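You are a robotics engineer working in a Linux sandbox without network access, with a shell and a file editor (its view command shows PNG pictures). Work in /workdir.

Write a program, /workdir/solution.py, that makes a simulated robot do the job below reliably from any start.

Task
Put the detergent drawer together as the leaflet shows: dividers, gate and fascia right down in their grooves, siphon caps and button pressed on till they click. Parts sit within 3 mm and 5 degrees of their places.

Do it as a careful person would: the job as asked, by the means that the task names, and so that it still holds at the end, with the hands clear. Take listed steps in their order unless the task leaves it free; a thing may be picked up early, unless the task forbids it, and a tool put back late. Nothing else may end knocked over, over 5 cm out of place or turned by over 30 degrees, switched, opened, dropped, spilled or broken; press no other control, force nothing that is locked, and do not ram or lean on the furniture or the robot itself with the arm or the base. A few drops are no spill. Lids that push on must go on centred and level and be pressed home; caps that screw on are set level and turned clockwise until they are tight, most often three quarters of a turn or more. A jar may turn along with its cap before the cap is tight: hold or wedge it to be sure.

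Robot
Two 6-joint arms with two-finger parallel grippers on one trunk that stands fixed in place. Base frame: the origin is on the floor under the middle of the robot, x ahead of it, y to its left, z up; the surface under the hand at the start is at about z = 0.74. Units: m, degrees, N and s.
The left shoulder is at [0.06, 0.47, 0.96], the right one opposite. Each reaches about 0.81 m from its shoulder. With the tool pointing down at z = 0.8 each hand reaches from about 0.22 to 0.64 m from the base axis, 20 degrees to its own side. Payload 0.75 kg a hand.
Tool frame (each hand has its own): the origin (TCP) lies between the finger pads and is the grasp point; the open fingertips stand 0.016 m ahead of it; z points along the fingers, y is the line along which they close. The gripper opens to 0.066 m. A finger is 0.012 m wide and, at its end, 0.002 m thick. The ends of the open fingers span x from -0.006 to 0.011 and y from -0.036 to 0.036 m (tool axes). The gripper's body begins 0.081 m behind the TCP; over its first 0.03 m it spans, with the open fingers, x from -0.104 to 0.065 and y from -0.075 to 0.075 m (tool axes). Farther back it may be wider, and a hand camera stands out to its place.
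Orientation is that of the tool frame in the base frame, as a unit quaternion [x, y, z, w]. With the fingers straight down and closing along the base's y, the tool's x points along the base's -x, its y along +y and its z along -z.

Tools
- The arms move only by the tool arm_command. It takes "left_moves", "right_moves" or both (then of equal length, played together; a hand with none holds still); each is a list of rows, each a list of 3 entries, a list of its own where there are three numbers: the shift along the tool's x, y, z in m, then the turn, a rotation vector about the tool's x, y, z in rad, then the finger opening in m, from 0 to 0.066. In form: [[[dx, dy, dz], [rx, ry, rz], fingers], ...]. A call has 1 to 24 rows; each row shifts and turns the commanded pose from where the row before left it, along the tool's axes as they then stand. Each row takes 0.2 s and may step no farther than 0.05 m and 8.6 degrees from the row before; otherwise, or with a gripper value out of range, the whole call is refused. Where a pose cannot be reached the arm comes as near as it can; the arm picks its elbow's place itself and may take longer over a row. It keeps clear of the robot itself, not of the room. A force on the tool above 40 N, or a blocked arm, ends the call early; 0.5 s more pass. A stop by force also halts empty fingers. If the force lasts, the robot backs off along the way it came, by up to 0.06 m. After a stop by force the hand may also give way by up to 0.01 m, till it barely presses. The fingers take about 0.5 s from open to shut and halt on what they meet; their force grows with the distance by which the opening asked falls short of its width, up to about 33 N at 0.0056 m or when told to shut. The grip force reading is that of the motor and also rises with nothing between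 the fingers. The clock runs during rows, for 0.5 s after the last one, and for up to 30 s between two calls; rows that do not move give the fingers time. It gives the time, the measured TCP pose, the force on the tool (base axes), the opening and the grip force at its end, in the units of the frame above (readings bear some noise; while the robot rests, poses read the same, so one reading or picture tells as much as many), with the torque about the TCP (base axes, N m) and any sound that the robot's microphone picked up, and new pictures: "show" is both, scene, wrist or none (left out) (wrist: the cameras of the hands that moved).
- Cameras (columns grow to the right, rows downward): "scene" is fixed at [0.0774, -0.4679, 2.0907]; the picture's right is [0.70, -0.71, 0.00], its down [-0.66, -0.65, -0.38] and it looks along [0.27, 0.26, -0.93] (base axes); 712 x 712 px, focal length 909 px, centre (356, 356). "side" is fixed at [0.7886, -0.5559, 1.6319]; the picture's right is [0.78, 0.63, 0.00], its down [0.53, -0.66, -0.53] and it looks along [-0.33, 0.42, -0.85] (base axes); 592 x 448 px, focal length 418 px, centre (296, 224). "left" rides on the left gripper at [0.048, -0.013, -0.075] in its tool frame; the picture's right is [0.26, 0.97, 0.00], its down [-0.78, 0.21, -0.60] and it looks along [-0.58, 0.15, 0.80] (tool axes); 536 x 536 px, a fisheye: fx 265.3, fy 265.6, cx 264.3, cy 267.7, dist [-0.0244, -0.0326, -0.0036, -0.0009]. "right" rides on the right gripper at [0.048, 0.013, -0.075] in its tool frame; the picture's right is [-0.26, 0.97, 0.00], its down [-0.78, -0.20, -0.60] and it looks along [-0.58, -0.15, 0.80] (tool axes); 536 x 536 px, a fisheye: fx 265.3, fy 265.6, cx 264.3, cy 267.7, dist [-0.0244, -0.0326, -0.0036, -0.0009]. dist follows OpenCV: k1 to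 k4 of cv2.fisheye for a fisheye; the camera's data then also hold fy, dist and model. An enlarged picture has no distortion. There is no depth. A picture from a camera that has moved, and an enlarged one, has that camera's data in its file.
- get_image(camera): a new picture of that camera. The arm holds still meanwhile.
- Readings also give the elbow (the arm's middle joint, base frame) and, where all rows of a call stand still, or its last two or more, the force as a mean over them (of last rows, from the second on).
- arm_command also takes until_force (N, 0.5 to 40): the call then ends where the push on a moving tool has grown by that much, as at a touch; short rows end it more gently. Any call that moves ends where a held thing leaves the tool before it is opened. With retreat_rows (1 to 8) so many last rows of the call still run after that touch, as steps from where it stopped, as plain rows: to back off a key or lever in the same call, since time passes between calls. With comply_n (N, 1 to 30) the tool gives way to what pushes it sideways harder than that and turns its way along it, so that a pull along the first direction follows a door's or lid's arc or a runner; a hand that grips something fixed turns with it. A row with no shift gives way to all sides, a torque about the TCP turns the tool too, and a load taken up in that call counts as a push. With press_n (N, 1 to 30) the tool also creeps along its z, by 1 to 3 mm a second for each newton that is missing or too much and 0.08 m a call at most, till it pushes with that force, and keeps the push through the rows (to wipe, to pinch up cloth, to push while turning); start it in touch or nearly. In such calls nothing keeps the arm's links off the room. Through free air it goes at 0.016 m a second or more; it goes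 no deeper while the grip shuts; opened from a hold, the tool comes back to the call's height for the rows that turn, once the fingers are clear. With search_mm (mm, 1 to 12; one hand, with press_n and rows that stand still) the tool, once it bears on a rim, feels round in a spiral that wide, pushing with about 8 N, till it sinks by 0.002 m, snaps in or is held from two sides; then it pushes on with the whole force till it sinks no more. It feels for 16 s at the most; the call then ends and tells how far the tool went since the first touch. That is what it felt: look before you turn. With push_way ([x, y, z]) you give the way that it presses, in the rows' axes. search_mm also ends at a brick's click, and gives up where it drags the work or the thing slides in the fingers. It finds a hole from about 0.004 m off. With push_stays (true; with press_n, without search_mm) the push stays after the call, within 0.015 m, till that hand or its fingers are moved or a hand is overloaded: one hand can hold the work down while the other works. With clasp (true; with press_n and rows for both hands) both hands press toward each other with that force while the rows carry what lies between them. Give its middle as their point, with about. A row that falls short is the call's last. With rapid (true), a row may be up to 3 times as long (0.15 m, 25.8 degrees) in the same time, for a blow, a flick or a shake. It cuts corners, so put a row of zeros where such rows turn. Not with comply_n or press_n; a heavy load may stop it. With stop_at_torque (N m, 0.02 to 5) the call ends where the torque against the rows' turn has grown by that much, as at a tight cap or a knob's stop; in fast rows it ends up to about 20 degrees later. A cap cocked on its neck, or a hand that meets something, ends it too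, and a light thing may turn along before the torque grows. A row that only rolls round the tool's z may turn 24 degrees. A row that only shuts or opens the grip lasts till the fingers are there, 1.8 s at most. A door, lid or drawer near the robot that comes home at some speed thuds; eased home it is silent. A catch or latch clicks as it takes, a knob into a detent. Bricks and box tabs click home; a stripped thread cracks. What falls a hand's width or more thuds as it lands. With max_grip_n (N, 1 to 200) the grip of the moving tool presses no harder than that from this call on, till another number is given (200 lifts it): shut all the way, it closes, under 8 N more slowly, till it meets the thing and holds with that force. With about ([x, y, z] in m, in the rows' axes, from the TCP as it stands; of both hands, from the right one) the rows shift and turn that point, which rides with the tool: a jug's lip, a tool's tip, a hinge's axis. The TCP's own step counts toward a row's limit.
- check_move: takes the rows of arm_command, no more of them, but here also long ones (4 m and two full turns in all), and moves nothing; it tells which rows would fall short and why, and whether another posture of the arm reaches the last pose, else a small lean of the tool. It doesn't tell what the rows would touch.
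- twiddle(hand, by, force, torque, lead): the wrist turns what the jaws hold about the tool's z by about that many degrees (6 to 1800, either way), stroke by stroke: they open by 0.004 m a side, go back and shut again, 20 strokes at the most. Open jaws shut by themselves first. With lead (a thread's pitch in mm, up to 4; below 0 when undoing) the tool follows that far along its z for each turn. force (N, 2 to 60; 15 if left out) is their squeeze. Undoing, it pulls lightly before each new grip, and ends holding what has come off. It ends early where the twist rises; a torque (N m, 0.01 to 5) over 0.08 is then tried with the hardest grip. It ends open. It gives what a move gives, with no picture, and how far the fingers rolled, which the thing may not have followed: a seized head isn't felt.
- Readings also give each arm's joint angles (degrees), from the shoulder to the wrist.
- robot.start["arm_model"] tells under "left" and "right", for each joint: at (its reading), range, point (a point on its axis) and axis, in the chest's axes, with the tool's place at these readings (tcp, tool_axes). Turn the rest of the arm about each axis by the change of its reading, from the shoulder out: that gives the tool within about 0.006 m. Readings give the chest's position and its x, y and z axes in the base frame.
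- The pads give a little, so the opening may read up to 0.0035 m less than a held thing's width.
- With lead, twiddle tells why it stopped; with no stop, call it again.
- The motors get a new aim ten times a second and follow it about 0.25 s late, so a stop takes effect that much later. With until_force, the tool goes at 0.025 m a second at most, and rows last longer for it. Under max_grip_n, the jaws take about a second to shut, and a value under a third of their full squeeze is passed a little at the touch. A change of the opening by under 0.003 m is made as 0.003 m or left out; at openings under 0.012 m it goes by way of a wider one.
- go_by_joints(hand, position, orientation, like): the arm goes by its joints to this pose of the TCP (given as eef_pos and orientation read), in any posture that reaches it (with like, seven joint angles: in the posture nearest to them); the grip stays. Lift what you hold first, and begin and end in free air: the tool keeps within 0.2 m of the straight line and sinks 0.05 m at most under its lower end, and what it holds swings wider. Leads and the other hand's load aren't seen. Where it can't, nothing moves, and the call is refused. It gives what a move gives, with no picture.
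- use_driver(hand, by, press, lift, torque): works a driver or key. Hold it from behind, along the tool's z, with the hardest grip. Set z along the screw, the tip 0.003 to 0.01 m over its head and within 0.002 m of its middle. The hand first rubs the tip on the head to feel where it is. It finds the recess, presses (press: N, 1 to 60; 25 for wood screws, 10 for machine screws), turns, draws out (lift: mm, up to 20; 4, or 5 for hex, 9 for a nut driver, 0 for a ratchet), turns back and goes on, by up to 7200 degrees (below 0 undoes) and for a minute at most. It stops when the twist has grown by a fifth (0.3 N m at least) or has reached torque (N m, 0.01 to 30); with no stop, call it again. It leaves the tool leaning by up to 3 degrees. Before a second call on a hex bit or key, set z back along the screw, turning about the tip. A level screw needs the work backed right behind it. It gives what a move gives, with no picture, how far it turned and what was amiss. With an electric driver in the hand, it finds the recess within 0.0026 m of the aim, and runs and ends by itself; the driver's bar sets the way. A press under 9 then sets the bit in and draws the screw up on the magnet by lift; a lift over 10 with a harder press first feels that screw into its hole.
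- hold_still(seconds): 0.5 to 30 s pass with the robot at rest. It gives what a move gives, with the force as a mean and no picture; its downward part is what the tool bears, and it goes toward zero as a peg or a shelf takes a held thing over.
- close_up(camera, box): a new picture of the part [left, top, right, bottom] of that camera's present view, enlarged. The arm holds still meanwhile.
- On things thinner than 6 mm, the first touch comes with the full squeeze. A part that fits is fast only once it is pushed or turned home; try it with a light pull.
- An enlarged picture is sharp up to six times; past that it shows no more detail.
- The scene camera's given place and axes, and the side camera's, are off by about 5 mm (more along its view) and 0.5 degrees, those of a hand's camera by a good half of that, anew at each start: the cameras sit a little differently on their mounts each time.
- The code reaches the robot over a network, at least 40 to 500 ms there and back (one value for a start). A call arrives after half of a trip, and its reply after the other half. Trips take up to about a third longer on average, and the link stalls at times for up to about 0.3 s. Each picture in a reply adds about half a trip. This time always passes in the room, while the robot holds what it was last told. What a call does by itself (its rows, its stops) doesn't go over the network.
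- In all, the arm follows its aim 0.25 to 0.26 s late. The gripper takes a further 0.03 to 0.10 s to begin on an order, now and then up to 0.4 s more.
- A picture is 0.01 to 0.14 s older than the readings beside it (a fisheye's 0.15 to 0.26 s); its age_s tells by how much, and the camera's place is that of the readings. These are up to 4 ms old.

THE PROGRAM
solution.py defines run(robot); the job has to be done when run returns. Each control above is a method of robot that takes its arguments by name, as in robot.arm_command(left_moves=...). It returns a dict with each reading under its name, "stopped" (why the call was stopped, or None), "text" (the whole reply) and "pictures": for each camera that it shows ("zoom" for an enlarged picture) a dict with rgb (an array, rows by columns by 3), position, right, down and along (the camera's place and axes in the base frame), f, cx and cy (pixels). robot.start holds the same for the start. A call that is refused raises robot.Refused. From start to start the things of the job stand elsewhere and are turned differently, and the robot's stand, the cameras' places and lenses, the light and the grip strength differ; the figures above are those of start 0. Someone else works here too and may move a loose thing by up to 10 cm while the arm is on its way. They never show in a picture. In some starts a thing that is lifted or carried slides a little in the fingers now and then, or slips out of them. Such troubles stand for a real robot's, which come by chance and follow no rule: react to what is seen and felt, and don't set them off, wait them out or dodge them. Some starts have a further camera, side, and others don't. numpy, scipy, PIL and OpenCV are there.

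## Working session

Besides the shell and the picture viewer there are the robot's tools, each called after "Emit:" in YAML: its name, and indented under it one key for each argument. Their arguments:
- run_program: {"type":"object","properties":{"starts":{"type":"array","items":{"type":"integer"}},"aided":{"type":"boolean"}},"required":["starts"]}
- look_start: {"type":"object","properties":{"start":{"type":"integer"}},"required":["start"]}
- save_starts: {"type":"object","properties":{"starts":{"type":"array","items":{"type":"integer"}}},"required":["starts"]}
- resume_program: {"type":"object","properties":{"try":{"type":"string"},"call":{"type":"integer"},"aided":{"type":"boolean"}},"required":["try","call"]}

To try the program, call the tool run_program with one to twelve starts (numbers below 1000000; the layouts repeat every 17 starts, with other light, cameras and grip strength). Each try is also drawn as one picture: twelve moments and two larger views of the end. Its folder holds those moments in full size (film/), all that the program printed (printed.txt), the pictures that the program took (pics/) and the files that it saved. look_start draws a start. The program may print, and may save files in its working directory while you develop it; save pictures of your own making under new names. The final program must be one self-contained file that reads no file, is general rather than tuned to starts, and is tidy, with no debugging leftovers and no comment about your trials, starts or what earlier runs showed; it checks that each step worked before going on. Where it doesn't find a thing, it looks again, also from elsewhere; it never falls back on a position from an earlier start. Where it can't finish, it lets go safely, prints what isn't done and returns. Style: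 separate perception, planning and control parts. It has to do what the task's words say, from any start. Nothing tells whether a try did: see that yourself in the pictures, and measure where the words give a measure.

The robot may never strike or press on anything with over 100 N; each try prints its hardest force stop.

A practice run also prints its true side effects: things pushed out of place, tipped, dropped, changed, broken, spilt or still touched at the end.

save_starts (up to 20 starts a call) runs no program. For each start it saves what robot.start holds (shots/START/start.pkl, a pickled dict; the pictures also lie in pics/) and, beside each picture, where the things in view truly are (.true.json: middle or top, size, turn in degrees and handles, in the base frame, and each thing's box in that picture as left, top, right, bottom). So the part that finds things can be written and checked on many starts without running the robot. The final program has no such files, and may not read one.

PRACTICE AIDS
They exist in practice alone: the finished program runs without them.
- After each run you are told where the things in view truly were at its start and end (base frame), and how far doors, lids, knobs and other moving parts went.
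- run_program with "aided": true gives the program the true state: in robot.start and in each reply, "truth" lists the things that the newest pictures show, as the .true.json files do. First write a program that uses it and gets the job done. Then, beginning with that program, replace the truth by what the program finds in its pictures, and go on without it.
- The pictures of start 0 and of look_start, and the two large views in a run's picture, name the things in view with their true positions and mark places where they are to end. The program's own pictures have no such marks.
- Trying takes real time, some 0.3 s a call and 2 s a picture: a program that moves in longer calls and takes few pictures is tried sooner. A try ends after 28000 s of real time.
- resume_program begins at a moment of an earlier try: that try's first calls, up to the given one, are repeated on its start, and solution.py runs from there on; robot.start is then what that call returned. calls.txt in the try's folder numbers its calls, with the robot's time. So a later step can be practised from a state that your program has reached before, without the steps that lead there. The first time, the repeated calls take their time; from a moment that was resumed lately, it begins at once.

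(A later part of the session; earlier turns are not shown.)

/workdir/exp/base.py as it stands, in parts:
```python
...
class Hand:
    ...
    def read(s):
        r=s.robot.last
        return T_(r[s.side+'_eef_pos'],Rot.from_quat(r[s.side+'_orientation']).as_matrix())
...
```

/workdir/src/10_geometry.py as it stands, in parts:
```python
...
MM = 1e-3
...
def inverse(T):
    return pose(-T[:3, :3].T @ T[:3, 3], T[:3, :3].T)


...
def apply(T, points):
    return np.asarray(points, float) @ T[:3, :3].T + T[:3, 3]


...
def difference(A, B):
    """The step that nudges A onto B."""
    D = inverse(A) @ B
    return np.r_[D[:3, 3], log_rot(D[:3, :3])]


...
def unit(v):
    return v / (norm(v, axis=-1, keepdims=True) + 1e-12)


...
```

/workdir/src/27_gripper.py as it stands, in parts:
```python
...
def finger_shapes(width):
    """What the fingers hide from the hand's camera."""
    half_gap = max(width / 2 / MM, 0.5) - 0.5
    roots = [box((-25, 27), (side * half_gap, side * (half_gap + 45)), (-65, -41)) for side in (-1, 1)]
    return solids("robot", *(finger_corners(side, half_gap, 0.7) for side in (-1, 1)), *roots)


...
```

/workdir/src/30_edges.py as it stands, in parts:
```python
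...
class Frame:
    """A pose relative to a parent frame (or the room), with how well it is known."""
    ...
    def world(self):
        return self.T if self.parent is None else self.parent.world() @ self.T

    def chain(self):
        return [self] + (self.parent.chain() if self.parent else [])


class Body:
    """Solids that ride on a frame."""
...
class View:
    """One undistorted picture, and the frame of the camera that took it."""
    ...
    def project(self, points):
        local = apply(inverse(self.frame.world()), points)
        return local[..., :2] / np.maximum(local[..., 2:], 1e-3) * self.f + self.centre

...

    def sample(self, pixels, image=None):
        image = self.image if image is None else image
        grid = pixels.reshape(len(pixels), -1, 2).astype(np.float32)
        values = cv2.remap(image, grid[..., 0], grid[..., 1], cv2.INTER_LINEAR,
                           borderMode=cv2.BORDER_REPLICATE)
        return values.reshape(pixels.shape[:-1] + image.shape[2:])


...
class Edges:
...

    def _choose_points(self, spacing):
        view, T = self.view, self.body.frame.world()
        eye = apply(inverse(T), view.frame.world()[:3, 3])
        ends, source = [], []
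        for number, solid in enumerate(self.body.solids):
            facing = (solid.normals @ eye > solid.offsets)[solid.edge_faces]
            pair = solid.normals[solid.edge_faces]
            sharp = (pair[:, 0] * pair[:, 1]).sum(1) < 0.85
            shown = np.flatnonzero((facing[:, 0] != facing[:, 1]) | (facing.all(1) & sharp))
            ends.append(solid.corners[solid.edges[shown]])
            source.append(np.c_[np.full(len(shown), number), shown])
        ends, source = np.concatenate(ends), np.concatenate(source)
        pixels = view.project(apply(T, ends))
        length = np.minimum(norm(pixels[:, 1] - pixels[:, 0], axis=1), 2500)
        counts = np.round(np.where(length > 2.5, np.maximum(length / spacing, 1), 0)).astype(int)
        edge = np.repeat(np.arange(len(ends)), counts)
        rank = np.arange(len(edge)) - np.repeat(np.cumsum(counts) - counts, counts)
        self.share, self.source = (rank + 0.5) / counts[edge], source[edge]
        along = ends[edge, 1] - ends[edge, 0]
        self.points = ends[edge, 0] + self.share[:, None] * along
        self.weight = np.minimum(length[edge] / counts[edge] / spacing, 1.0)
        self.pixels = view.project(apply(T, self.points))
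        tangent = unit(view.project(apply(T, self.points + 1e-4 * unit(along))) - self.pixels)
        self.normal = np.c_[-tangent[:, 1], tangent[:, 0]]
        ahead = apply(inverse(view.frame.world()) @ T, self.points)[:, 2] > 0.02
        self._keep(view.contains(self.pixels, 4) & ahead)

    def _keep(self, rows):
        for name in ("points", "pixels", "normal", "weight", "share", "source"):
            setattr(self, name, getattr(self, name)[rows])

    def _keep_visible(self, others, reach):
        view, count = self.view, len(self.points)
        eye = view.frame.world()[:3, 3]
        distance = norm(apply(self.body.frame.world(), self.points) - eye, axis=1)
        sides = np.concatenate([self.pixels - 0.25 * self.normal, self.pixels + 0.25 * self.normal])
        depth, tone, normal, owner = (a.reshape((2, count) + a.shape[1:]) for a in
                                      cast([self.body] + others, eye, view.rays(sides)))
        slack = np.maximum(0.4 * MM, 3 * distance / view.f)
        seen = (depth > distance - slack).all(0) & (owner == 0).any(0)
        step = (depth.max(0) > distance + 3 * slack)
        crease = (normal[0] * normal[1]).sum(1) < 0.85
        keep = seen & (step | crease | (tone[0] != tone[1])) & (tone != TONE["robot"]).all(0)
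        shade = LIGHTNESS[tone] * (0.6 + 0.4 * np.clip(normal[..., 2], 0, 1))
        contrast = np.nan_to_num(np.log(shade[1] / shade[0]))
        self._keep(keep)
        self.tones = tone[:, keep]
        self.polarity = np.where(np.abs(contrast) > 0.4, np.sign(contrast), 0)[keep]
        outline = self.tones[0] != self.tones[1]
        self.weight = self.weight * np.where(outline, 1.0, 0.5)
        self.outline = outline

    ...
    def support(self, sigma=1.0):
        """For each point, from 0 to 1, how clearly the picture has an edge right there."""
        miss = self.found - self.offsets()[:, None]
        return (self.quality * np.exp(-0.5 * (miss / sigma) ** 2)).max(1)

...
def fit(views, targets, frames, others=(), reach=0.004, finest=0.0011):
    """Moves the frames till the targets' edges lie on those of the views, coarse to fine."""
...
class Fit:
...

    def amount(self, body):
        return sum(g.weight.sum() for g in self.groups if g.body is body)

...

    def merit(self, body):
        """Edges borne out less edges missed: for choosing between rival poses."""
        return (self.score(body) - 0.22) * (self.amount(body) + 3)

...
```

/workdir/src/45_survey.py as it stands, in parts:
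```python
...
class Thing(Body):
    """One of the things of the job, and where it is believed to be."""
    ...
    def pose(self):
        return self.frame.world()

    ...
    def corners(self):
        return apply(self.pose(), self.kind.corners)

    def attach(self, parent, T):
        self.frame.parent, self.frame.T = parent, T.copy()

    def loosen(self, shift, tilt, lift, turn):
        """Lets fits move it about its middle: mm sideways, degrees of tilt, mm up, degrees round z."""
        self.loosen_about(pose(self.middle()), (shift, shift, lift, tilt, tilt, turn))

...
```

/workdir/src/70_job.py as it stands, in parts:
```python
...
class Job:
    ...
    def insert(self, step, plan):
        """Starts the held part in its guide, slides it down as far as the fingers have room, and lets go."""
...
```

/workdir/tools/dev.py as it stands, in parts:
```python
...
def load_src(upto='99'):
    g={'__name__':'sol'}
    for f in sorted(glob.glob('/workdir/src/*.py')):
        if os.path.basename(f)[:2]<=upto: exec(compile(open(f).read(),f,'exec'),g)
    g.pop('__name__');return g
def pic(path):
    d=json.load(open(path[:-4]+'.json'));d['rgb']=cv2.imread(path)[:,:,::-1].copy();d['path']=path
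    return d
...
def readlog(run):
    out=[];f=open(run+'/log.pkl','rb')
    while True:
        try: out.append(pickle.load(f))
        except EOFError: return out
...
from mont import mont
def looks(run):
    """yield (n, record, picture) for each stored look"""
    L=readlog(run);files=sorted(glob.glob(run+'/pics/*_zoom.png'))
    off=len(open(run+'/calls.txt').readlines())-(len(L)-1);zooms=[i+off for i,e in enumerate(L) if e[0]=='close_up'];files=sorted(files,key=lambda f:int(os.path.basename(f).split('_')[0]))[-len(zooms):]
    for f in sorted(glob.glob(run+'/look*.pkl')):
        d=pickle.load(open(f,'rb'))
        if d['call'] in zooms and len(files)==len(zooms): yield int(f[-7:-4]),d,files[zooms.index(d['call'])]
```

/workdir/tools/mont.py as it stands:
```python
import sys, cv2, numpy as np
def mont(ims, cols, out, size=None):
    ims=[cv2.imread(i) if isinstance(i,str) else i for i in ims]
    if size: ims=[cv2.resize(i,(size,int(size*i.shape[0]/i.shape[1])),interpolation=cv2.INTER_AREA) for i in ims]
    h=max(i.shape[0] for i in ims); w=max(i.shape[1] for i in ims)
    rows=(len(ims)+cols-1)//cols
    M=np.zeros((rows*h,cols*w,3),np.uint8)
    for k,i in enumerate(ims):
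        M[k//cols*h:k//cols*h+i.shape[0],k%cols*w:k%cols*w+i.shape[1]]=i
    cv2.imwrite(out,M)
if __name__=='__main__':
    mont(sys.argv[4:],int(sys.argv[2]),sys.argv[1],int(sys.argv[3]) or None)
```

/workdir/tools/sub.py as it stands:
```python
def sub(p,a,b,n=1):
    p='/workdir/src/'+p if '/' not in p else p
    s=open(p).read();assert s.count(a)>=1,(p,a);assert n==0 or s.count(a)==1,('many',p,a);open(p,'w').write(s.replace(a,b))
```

View /workdir/view/a.png

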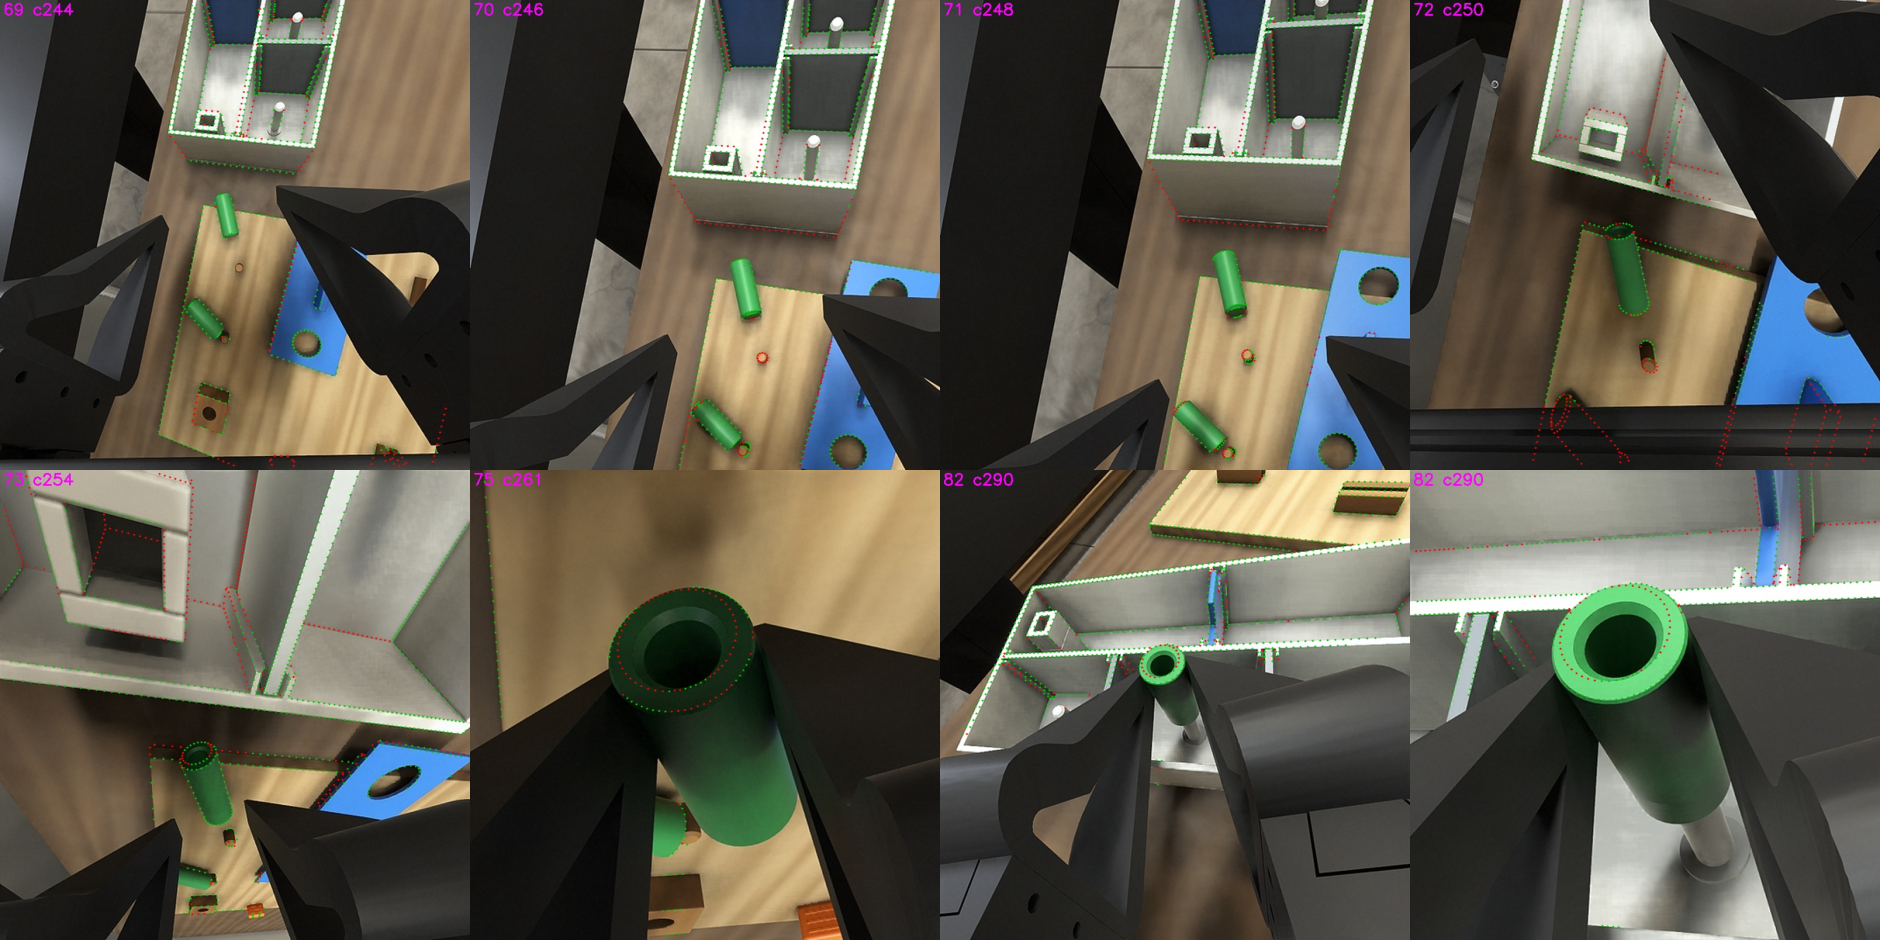

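View /workdir/view/b.png

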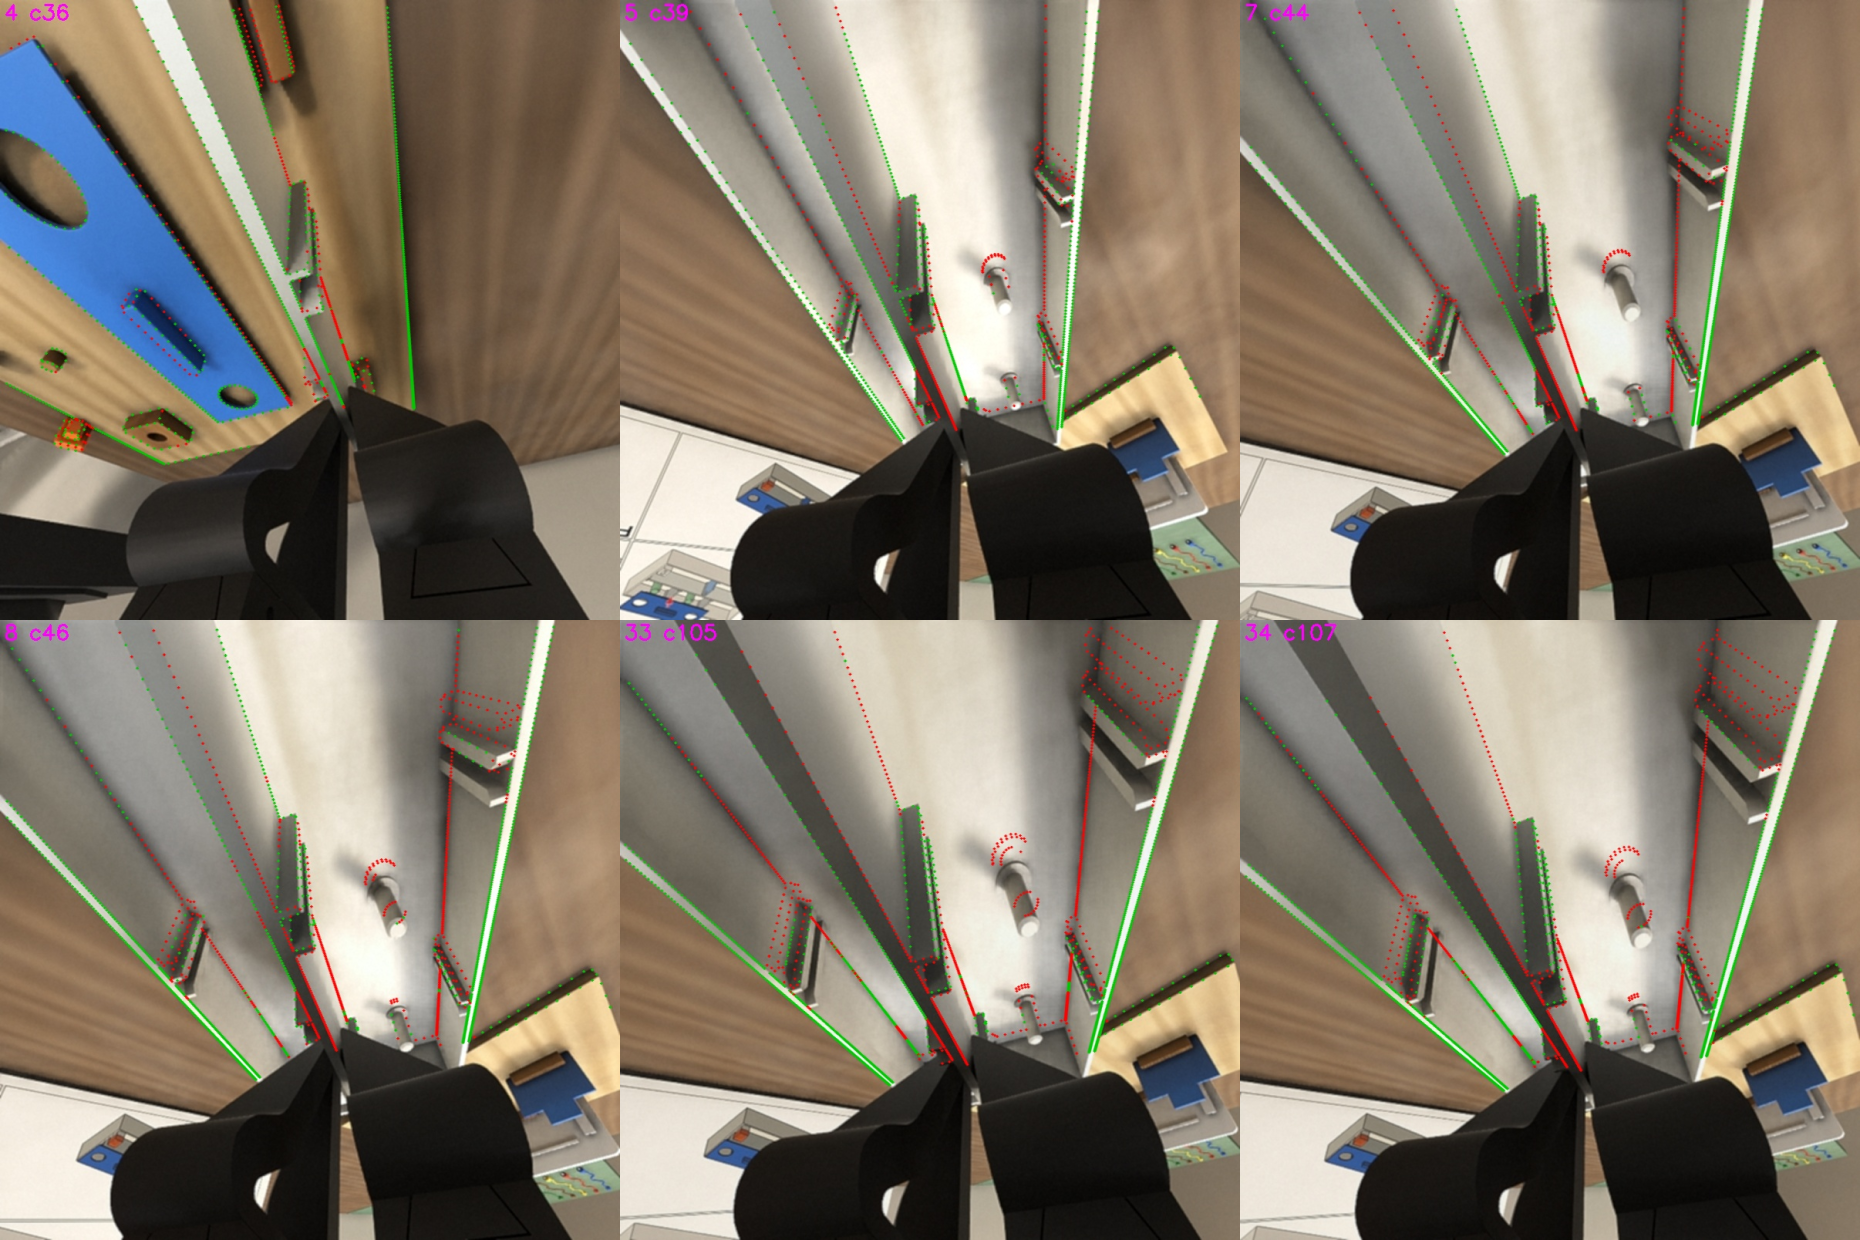

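```bash
cd /workdir && grep -n "\.share\|\.source" src/* | cut -c1-120; python3 - <<'E'
import sys;sys.path.insert(0,'tools')
from sub import sub
s=open('src/30_edges.py').read()
a=s.index('    def _choose_points');b=s.index('    def _keep_visible')
s=s[:a]+'''    def _choose_points(self, spacing):
        view, T = self.view, self.body.frame.world()
        eye = apply(inverse(T), view.frame.world()[:3, 3])
        ends = []
        for solid in self.body.solids:
            facing = (solid.normals @ eye > solid.offsets)[solid.edge_faces]
            pair = solid.normals[solid.edge_faces]
            sharp = (pair[:, 0] * pair[:, 1]).sum(1) < 0.85
            ends.append(solid.corners[solid.edges[(facing[:, 0] != facing[:, 1]) | (facing.all(1) & sharp)]])
        ends = view.clip(np.concatenate(ends), T)
        pixels = view.project(apply(T, ends))
        length = norm(pixels[:, 1] - pixels[:, 0], axis=1)
        counts = np.round(np.where(length > 2.5, np.maximum(length / spacing, 1), 0)).astype(int)
        edge = np.repeat(np.arange(len(ends)), counts)
        share = (np.arange(len(edge)) - np.repeat(np.cumsum(counts) - counts, counts) + 0.5) / counts[edge]
        near, far = apply(inverse(view.frame.world()) @ T, ends[edge])[..., 2].T
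        along = ends[edge, 1] - ends[edge, 0]
        self.points = ends[edge, 0] + along * (share * near / (share * near + (1 - share) * far))[:, None]
        self.along = unit(along)
        self.weight = np.minimum(length[edge] / counts[edge] / spacing, 1.0)
        self.pixels = view.project(apply(T, self.points))
        tangent = unit(pixels[edge, 1] - pixels[edge, 0])
        self.normal = np.c_[-tangent[:, 1], tangent[:, 0]]

    def _keep(self, rows):
        for name in ("points", "along", "pixels", "normal", "weight"):
            setattr(self, name, getattr(self, name)[rows])

'''+s[b:]
open('src/30_edges.py','w').write(s)
sub('30_edges.py','''    def sample(self, pixels, image=None):''','''    def clip(self, ends, T):
        """The parts of straight lines, given by their ends in the frame T, that lie in the picture."""
        x, y, z = np.moveaxis(apply(inverse(self.frame.world()) @ T, ends), -1, 0)
        low, high = (4 - self.centre) / self.f, (self.size - 5 - self.centre) / self.f
        a, b = np.stack([z - 0.02, x - low[0] * z, high[0] * z - x, y - low[1] * z, high[1] * z - y]).transpose(2, 0, 1)
        crossing = a / np.where(a == b, 1, a - b)
        shares = np.c_[np.where(a < 0, crossing, 0).max(0), np.where(b < 0, crossing, 1).min(0)]
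        inside = (shares[:, 0] < shares[:, 1]) & ((a >= 0) | (b >= 0)).all(0)
        return (ends[:, :1] + shares[..., None] * (ends[:, 1:] - ends[:, :1]))[inside]

    def sample(self, pixels, image=None):''')
s=open('src/30_edges.py').read()
a=s.index('    def amount(self, body):');b=s.index('    def merit(self')
s=s[:a]+'''    def _tally(self, body, chosen):
        rows = [(g.weight * chosen(g), g.support(1.2 * g.pitch)) for g in self.groups if g.body is body]
        return sum(weight.sum() for weight, _ in rows), sum(weight @ support for weight, support in rows)

    def amount(self, body):
        return self._tally(body, lambda edges: 1)[0]

    def score(self, body, chosen=lambda edges: 1):
        """The share of the body's expected edges, or of some chosen ones, that the pictures bear out."""
        amount, met = self._tally(body, chosen)
        return met / (amount + 3)

'''+s[b:]
open('src/30_edges.py','w').write(s)
E
cat > exp/cross.py <<'E'
import sys,time;sys.path.insert(0,'tools')
from dev import *
globals().update(load_src('47'))
def rebuild(d,f):
    tool=Frame(d['tool']);cam=Frame(inverse(d['tool'])@d['camera'],tool)
    v=View(pic(f),cam);v.blockers=[Body(finger_shapes(d['width']),tool)]
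    th=[]
    for name,T,h,s in d['things']:
        t=Thing(name,T);t.held,t.seated=h,s;th.append(t)
    D=[t for t in th if t.name=='drawer']
    for t in th:
        if t.held: t.attach(tool,inverse(tool.T)@t.pose())
        elif t.seated and D: t.attach(D[0].frame,inverse(D[0].pose())@t.pose())
    return tool,v,th,D and D[0]
if __name__=='__main__':
  for run in sys.argv[1:]:
    for n,d,f in looks(run):
        if n%3: continue
        tool,v,th,D=rebuild(d,f)
        if not D or D.held: continue
        T=D.frame.T;out=[];t0=time.time()
        for dx in (0,-3,3,-6,6,-9,9,-12,12):
            D.frame.T=T@pose((dx*MM,0,0));D.loosen(2,.05,.1,.5)
            o=fit([v],[t for t in th if D.frame in t.frame.chain()],[D.frame],th,0.002,0.002)
            out.append((o.merit(D),difference(T,D.frame.T)[0]/MM,o.score(D),o.score(D,lambda e:np.abs(e.along[:,0])<.5),o._tally(D,lambda e:np.abs(e.along[:,0])<.5)[0]))
        out=np.array(out);b=out[:,0].argmax();riv=out[np.abs(out[:,1]-out[b,1])>1.5]
        if out[0,4]>10: print(run[-7:],n,'here',out[0].round(2),'best',out[b].round(2) if abs(out[b,1]-out[0,1])>1 else '', 'rival',riv[riv[:,0].argmax()][[0,1,3]].round(2) if len(riv) else '',round(time.time()-t0,1))
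E
python3 - <<'E'
s=open('/workdir/tools/dev.py').read()
a=s.index("def looks(run)")
s=s[:a]+'''def looks(run,detail=False):
    """yield (n, record, picture) for each stored look"""
    L=readlog(run);files=sorted(glob.glob(run+'/pics/*_zoom.png'),key=lambda f:int(os.path.basename(f).split('_')[0]))
    off=len(open(run+'/calls.txt').readlines())-(len(L)-1);zooms=[i+off for i,e in enumerate(L) if e[0]=='close_up'];files=files[-len(zooms):]
    for f in sorted(glob.glob(run+'/look*.pkl')):
        d=pickle.load(open(f,'rb'));two=os.path.exists(f[:-4]+'d.jpg')
        if d['call'] in zooms and len(files)==len(zooms) and (two or not detail): yield int(f[-7:-4]),d,files[zooms.index(d['call'])-(two and not detail)]
'''
open('/workdir/tools/dev.py','w').write(s)
E
python3 exp/cross.py runs/030_start18 | head -24; python3 exp/cross.py runs/030_start19 | head -50
```

```text
src/30_edges.py:147:        self.share, self.source = (rank + 0.5) / counts[edge], source[edge]
src/30_edges.py:149:        self.points = ends[edge, 0] + self.share[:, None] * along
start18 6 here [105.58  -0.     0.59   0.24  75.34] best [126.91   6.07   0.67   0.49  73.95] rival [115.19   3.46   0.36] 0.1
start18 9 here [99.03  0.04  0.55  0.22 94.54] best [127.93   6.02   0.65   0.48  90.42] rival [112.1    3.36   0.34] 0.1
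start18 12 here [105.41  -0.02   0.59   0.26  79.65] best [124.2    6.04   0.66   0.48  76.37] rival [112.39   3.41   0.36] 0.1
start18 15 here [103.    -0.03   0.58   0.17  68.89] best [127.52  13.54   0.66   0.48  67.93] rival [117.59  10.79   0.38] 0.1
start18 18 here [98.24 -0.04  0.54  0.2  98.18] best [125.63   8.65   0.64   0.46  89.66] rival [112.37   5.94   0.33] 0.1
start18 21 here [96.09  0.14  0.54  0.15 84.28] best [132.57  12.95   0.67   0.54  80.43] rival [116.89  10.26   0.37] 0.1
start18 24 here [117.15   0.12   0.62   0.2   72.2 ] best [127.44   7.98   0.67   0.37  65.13] rival [126.73   5.79   0.36] 0.1
start18 27 here [88.77  0.02  0.52  0.14 93.9 ] best [125.62  13.28   0.65   0.51  88.76] rival [110.22  10.56   0.36] 0.1
start18 30 here [99.    0.04  0.54  0.16 90.15] best [127.93  12.27   0.65   0.47  81.49] rival [115.41   8.6    0.33] 0.1
start18 33 here [ 90.49  -0.     0.5    0.19 122.07] best [130.1    8.67   0.64   0.52 108.18] rival [107.14   6.06   0.33] 0.1
start18 36 here [103.72  -0.06   0.55   0.28 105.14] best [143.08   6.14   0.68   0.61 102.76] rival [116.99   3.46   0.41] 0.1
start18 39 here [ 66.83  -0.02   0.42   0.17 147.88] best [121.54   8.7    0.61   0.53 134.19] rival [92.02  6.04  0.34] 0.1
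start18 45 here [104.18   0.02   0.62   0.52 124.17] best  rival [46.8  -2.68  0.09] 0.1
start18 48 here [124.15   0.01   0.65   0.56 135.91] best  rival [56.81  3.19  0.1 ] 0.2
start18 51 here [111.59   0.02   0.63   0.52 130.9 ] best  rival [49.91  3.22  0.09] 0.2
start18 54 here [78.43 -0.02  0.66  0.6  79.37] best  rival [35.16  3.04  0.11] 0.1
start18 57 here [118.14   0.01   0.62   0.51 142.25] best  rival [50.28  3.22  0.08] 0.2
start18 60 here [ -3.5   -0.08   0.21   0.29 155.25] best  rival [-29.65   2.9    0.11] 0.2
start18 63 here [141.9    0.02   0.68   0.54 156.09] best  rival [64.28 -2.93  0.09] 0.2
start18 66 here [76.47  0.05  0.59  0.38 71.27] best  rival [72.41  2.58  0.33] 0.2
start18 69 here [ 89.11   0.03   0.52   0.22 105.17] best [ 95.45   2.4    0.54   0.26 105.83] rival [89.11  0.03  0.22] 0.2
start18 75 here [123.08  -0.     0.57   0.51 218.99] best  rival [29.2  -2.95  0.11] 0.2
start18 78 here [123.34   0.03   0.57   0.52 217.79] best  rival [30.83  2.25  0.12] 0.2
start18 81 here [137.7    0.01   0.57   0.53 229.59] best  rival [39.23  2.36  0.13] 0.2
start19 6 here [135.3    0.01   0.72   0.51  51.56] best  rival [120.6   -2.62   0.31] 0.1
start19 9 here [137.57  -0.     0.68   0.49 102.81] best  rival [102.83  -2.83   0.21] 0.1
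start19 12 here [110.05  -0.01   0.62   0.23  61.04] best [130.97   6.06   0.7    0.51  59.05] rival [112.84   3.48   0.26] 0.1
start19 15 here [134.86   0.01   0.72   0.49  52.75] best  rival [120.06  -2.65   0.28] 0.1
start19 18 here [136.92  -0.     0.67   0.49 103.79] best  rival [102.34  -2.77   0.21] 0.1
start19 21 here [136.9    0.01   0.73   0.51  53.88] best  rival [121.71   2.55   0.29] 0.1
start19 24 here [132.68  -0.04   0.71   0.46  57.85] best  rival [119.49  -2.64   0.3 ] 0.1
start19 27 here [110.71   0.02   0.62   0.24  63.92] best [132.02   6.06   0.7    0.52  62.04] rival [112.8    3.44   0.29] 0.1
start19 30 here [131.95  -0.     0.71   0.5   56.67] best  rival [114.75   2.62   0.26] 0.1
start19 33 here [137.2    0.     0.68   0.51  98.99] best  rival [105.05   2.84   0.22] 0.1
start19 36 here [135.17   0.01   0.72   0.48  55.26] best  rival [121.72   2.96   0.31] 0.1
start19 39 here [161.13   0.02   0.71   0.7  153.46] best  rival [73.85  2.79  0.19] 0.2
start19 42 here [118.08  -0.     0.69   0.75 135.7 ] best  rival [42.3   2.9   0.26] 0.1
start19 45 here [ 97.63   0.     0.63   0.73 154.72] best  rival [-0.91  3.2   0.17] 0.1
start19 51 here [187.43   0.     0.83   0.77 144.38] best  rival [82.25 -2.92  0.1 ] 0.2
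start19 54 here [105.91   0.     0.74   0.5   46.89] best  rival [83.49 -8.88  0.1 ] 0.1
start19 60 here [ 95.2   -0.01   0.63   0.66 127.07] best  rival [29.53 -2.92  0.18] 0.1
start19 63 here [ 84.34   0.01   0.58   0.59 160.88] best  rival [ 5.54 -2.93  0.12] 0.2
start19 66 here [-9.73 -0.14  0.18  0.09 89.99] best [22.3  -3.45  0.31  0.43 89.72] rival [-4.37 -5.72  0.12] 0.2
start19 69 here [119.8   -0.     0.68   0.54  95.57] best  rival [73.56 -2.67  0.15] 0.2
start19 72 here [115.34   0.01   0.68   0.55  92.19] best  rival [69.27 -2.78  0.16] 0.2
start19 75 here [121.22   0.01   0.67   0.54 101.69] best  rival [71.24 -2.81  0.15] 0.2
start19 78 here [103.9    0.01   0.76   0.4   49.19] best  rival [86.87 -2.8   0.15] 0.2
start19 81 here [53.02 -0.    0.67  0.67 55.87] best  rival [16.14  2.96  0.16] 0.2
start19 84 here [51.86  0.31  0.61  0.52 83.32] best  rival [22.11 -3.56  0.19] 0.1
start19 87 here [11.4   0.07  0.61  0.54 19.6 ] best  rival [ 3.8  -3.24  0.22] 0.1
start19 90 here [59.43  0.01  0.59  0.53 91.08] best  rival [20.18 -3.    0.19] 0.2
start19 93 here [165.81  -0.01   0.72   0.65 188.74] best  rival [72.7  -3.01  0.18] 0.2
start19 96 here [139.08   0.     0.72   0.43  86.33] best  rival [106.17   3.16   0.17] 0.2
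start19 102 here [145.62  -0.05   0.71   0.52 108.34] best  rival [116.54  -3.02   0.31] 0.2
start19 105 here [115.34   0.02   0.66   0.46  58.26] best  rival [98.09 -2.83  0.29] 0.3
start19 108 here [132.04  -0.02   0.79   0.68 104.29] best  rival [73.38 -2.93  0.18] 0.2
start19 117 here [156.63  -0.19   0.72   0.65 159.11] best  rival [87.23 -2.83  0.25] 0.3
start19 120 here [130.19   0.02   0.76   0.66 120.21] best  rival [66.2  -2.18  0.2 ] 0.3
start19 123 here [114.93  -0.02   0.75   0.57  86.63] best  rival [73.85 -2.86  0.14] 0.3
start19 129 here [87.22 -0.    0.82  0.69 65.94] best  rival [41.83 -2.97  0.09] 0.2
start19 132 here [114.44  -0.01   0.8    0.68 106.83] best  rival [46.16 -3.03  0.08] 0.2
start19 138 here [81.31  0.03  0.66  0.62 78.1 ] best  rival [41.21 -3.66  0.18] 0.2
start19 141 here [33.16  0.32  0.46  0.4  46.11] best  rival [23.46 -4.29  0.24] 0.2
start19 144 here [74.39  0.05  0.65  0.35 68.62] best  rival [52.75  8.83  0.07] 0.3
start19 147 here [22.75  0.19  0.75  0.72 31.43] best  rival [14.67 -2.92  0.49] 0.2
start19 150 here [13.57 -0.14  0.66  0.66 27.58] best  rival [6.85 3.4  0.46] 0.1
start19 153 here [18.09  0.    0.52  0.58 17.04] best  rival [12.38 10.07  0.28] 0.3
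start19 156 here [12.92 -0.03  0.48  0.46 15.6 ] best  rival [ 9.71 -5.42  0.22] 0.3
start19 159 here [20.79  0.01  0.55  0.59 18.41] best  rival [15.21 -3.45  0.32] 0.3
start19 162 here [19.83 -0.    0.53  0.56 18.76] best  rival [12.96 -3.43  0.3 ] 0.3
start19 165 here [19.26 -0.06  0.51  0.54 18.95] best  rival [14.96  8.45  0.35] 0.3
start19 168 here [20.74 -0.03  0.53  0.54 20.79] best  rival [16.28  7.94  0.33] 0.3
start19 171 here [18.32 -0.01  0.48  0.53 12.85] best  rival [11.6  -5.3   0.17] 0.3
```

```bash
cd /workdir && wc -l src/*
```

```text
    10 src/00_head.py
    50 src/05_dev.py
   135 src/10_geometry.py
    66 src/20_kinematics.py
   169 src/25_shapes.py
   111 src/27_gripper.py
   384 src/30_edges.py
    57 src/35_calibration.py
   107 src/40_cameras.py
   321 src/45_survey.py
   175 src/47_world.py
   228 src/50_planning.py
   244 src/55_stations.py
   134 src/60_arm.py
   343 src/70_job.py
  2534 total
```

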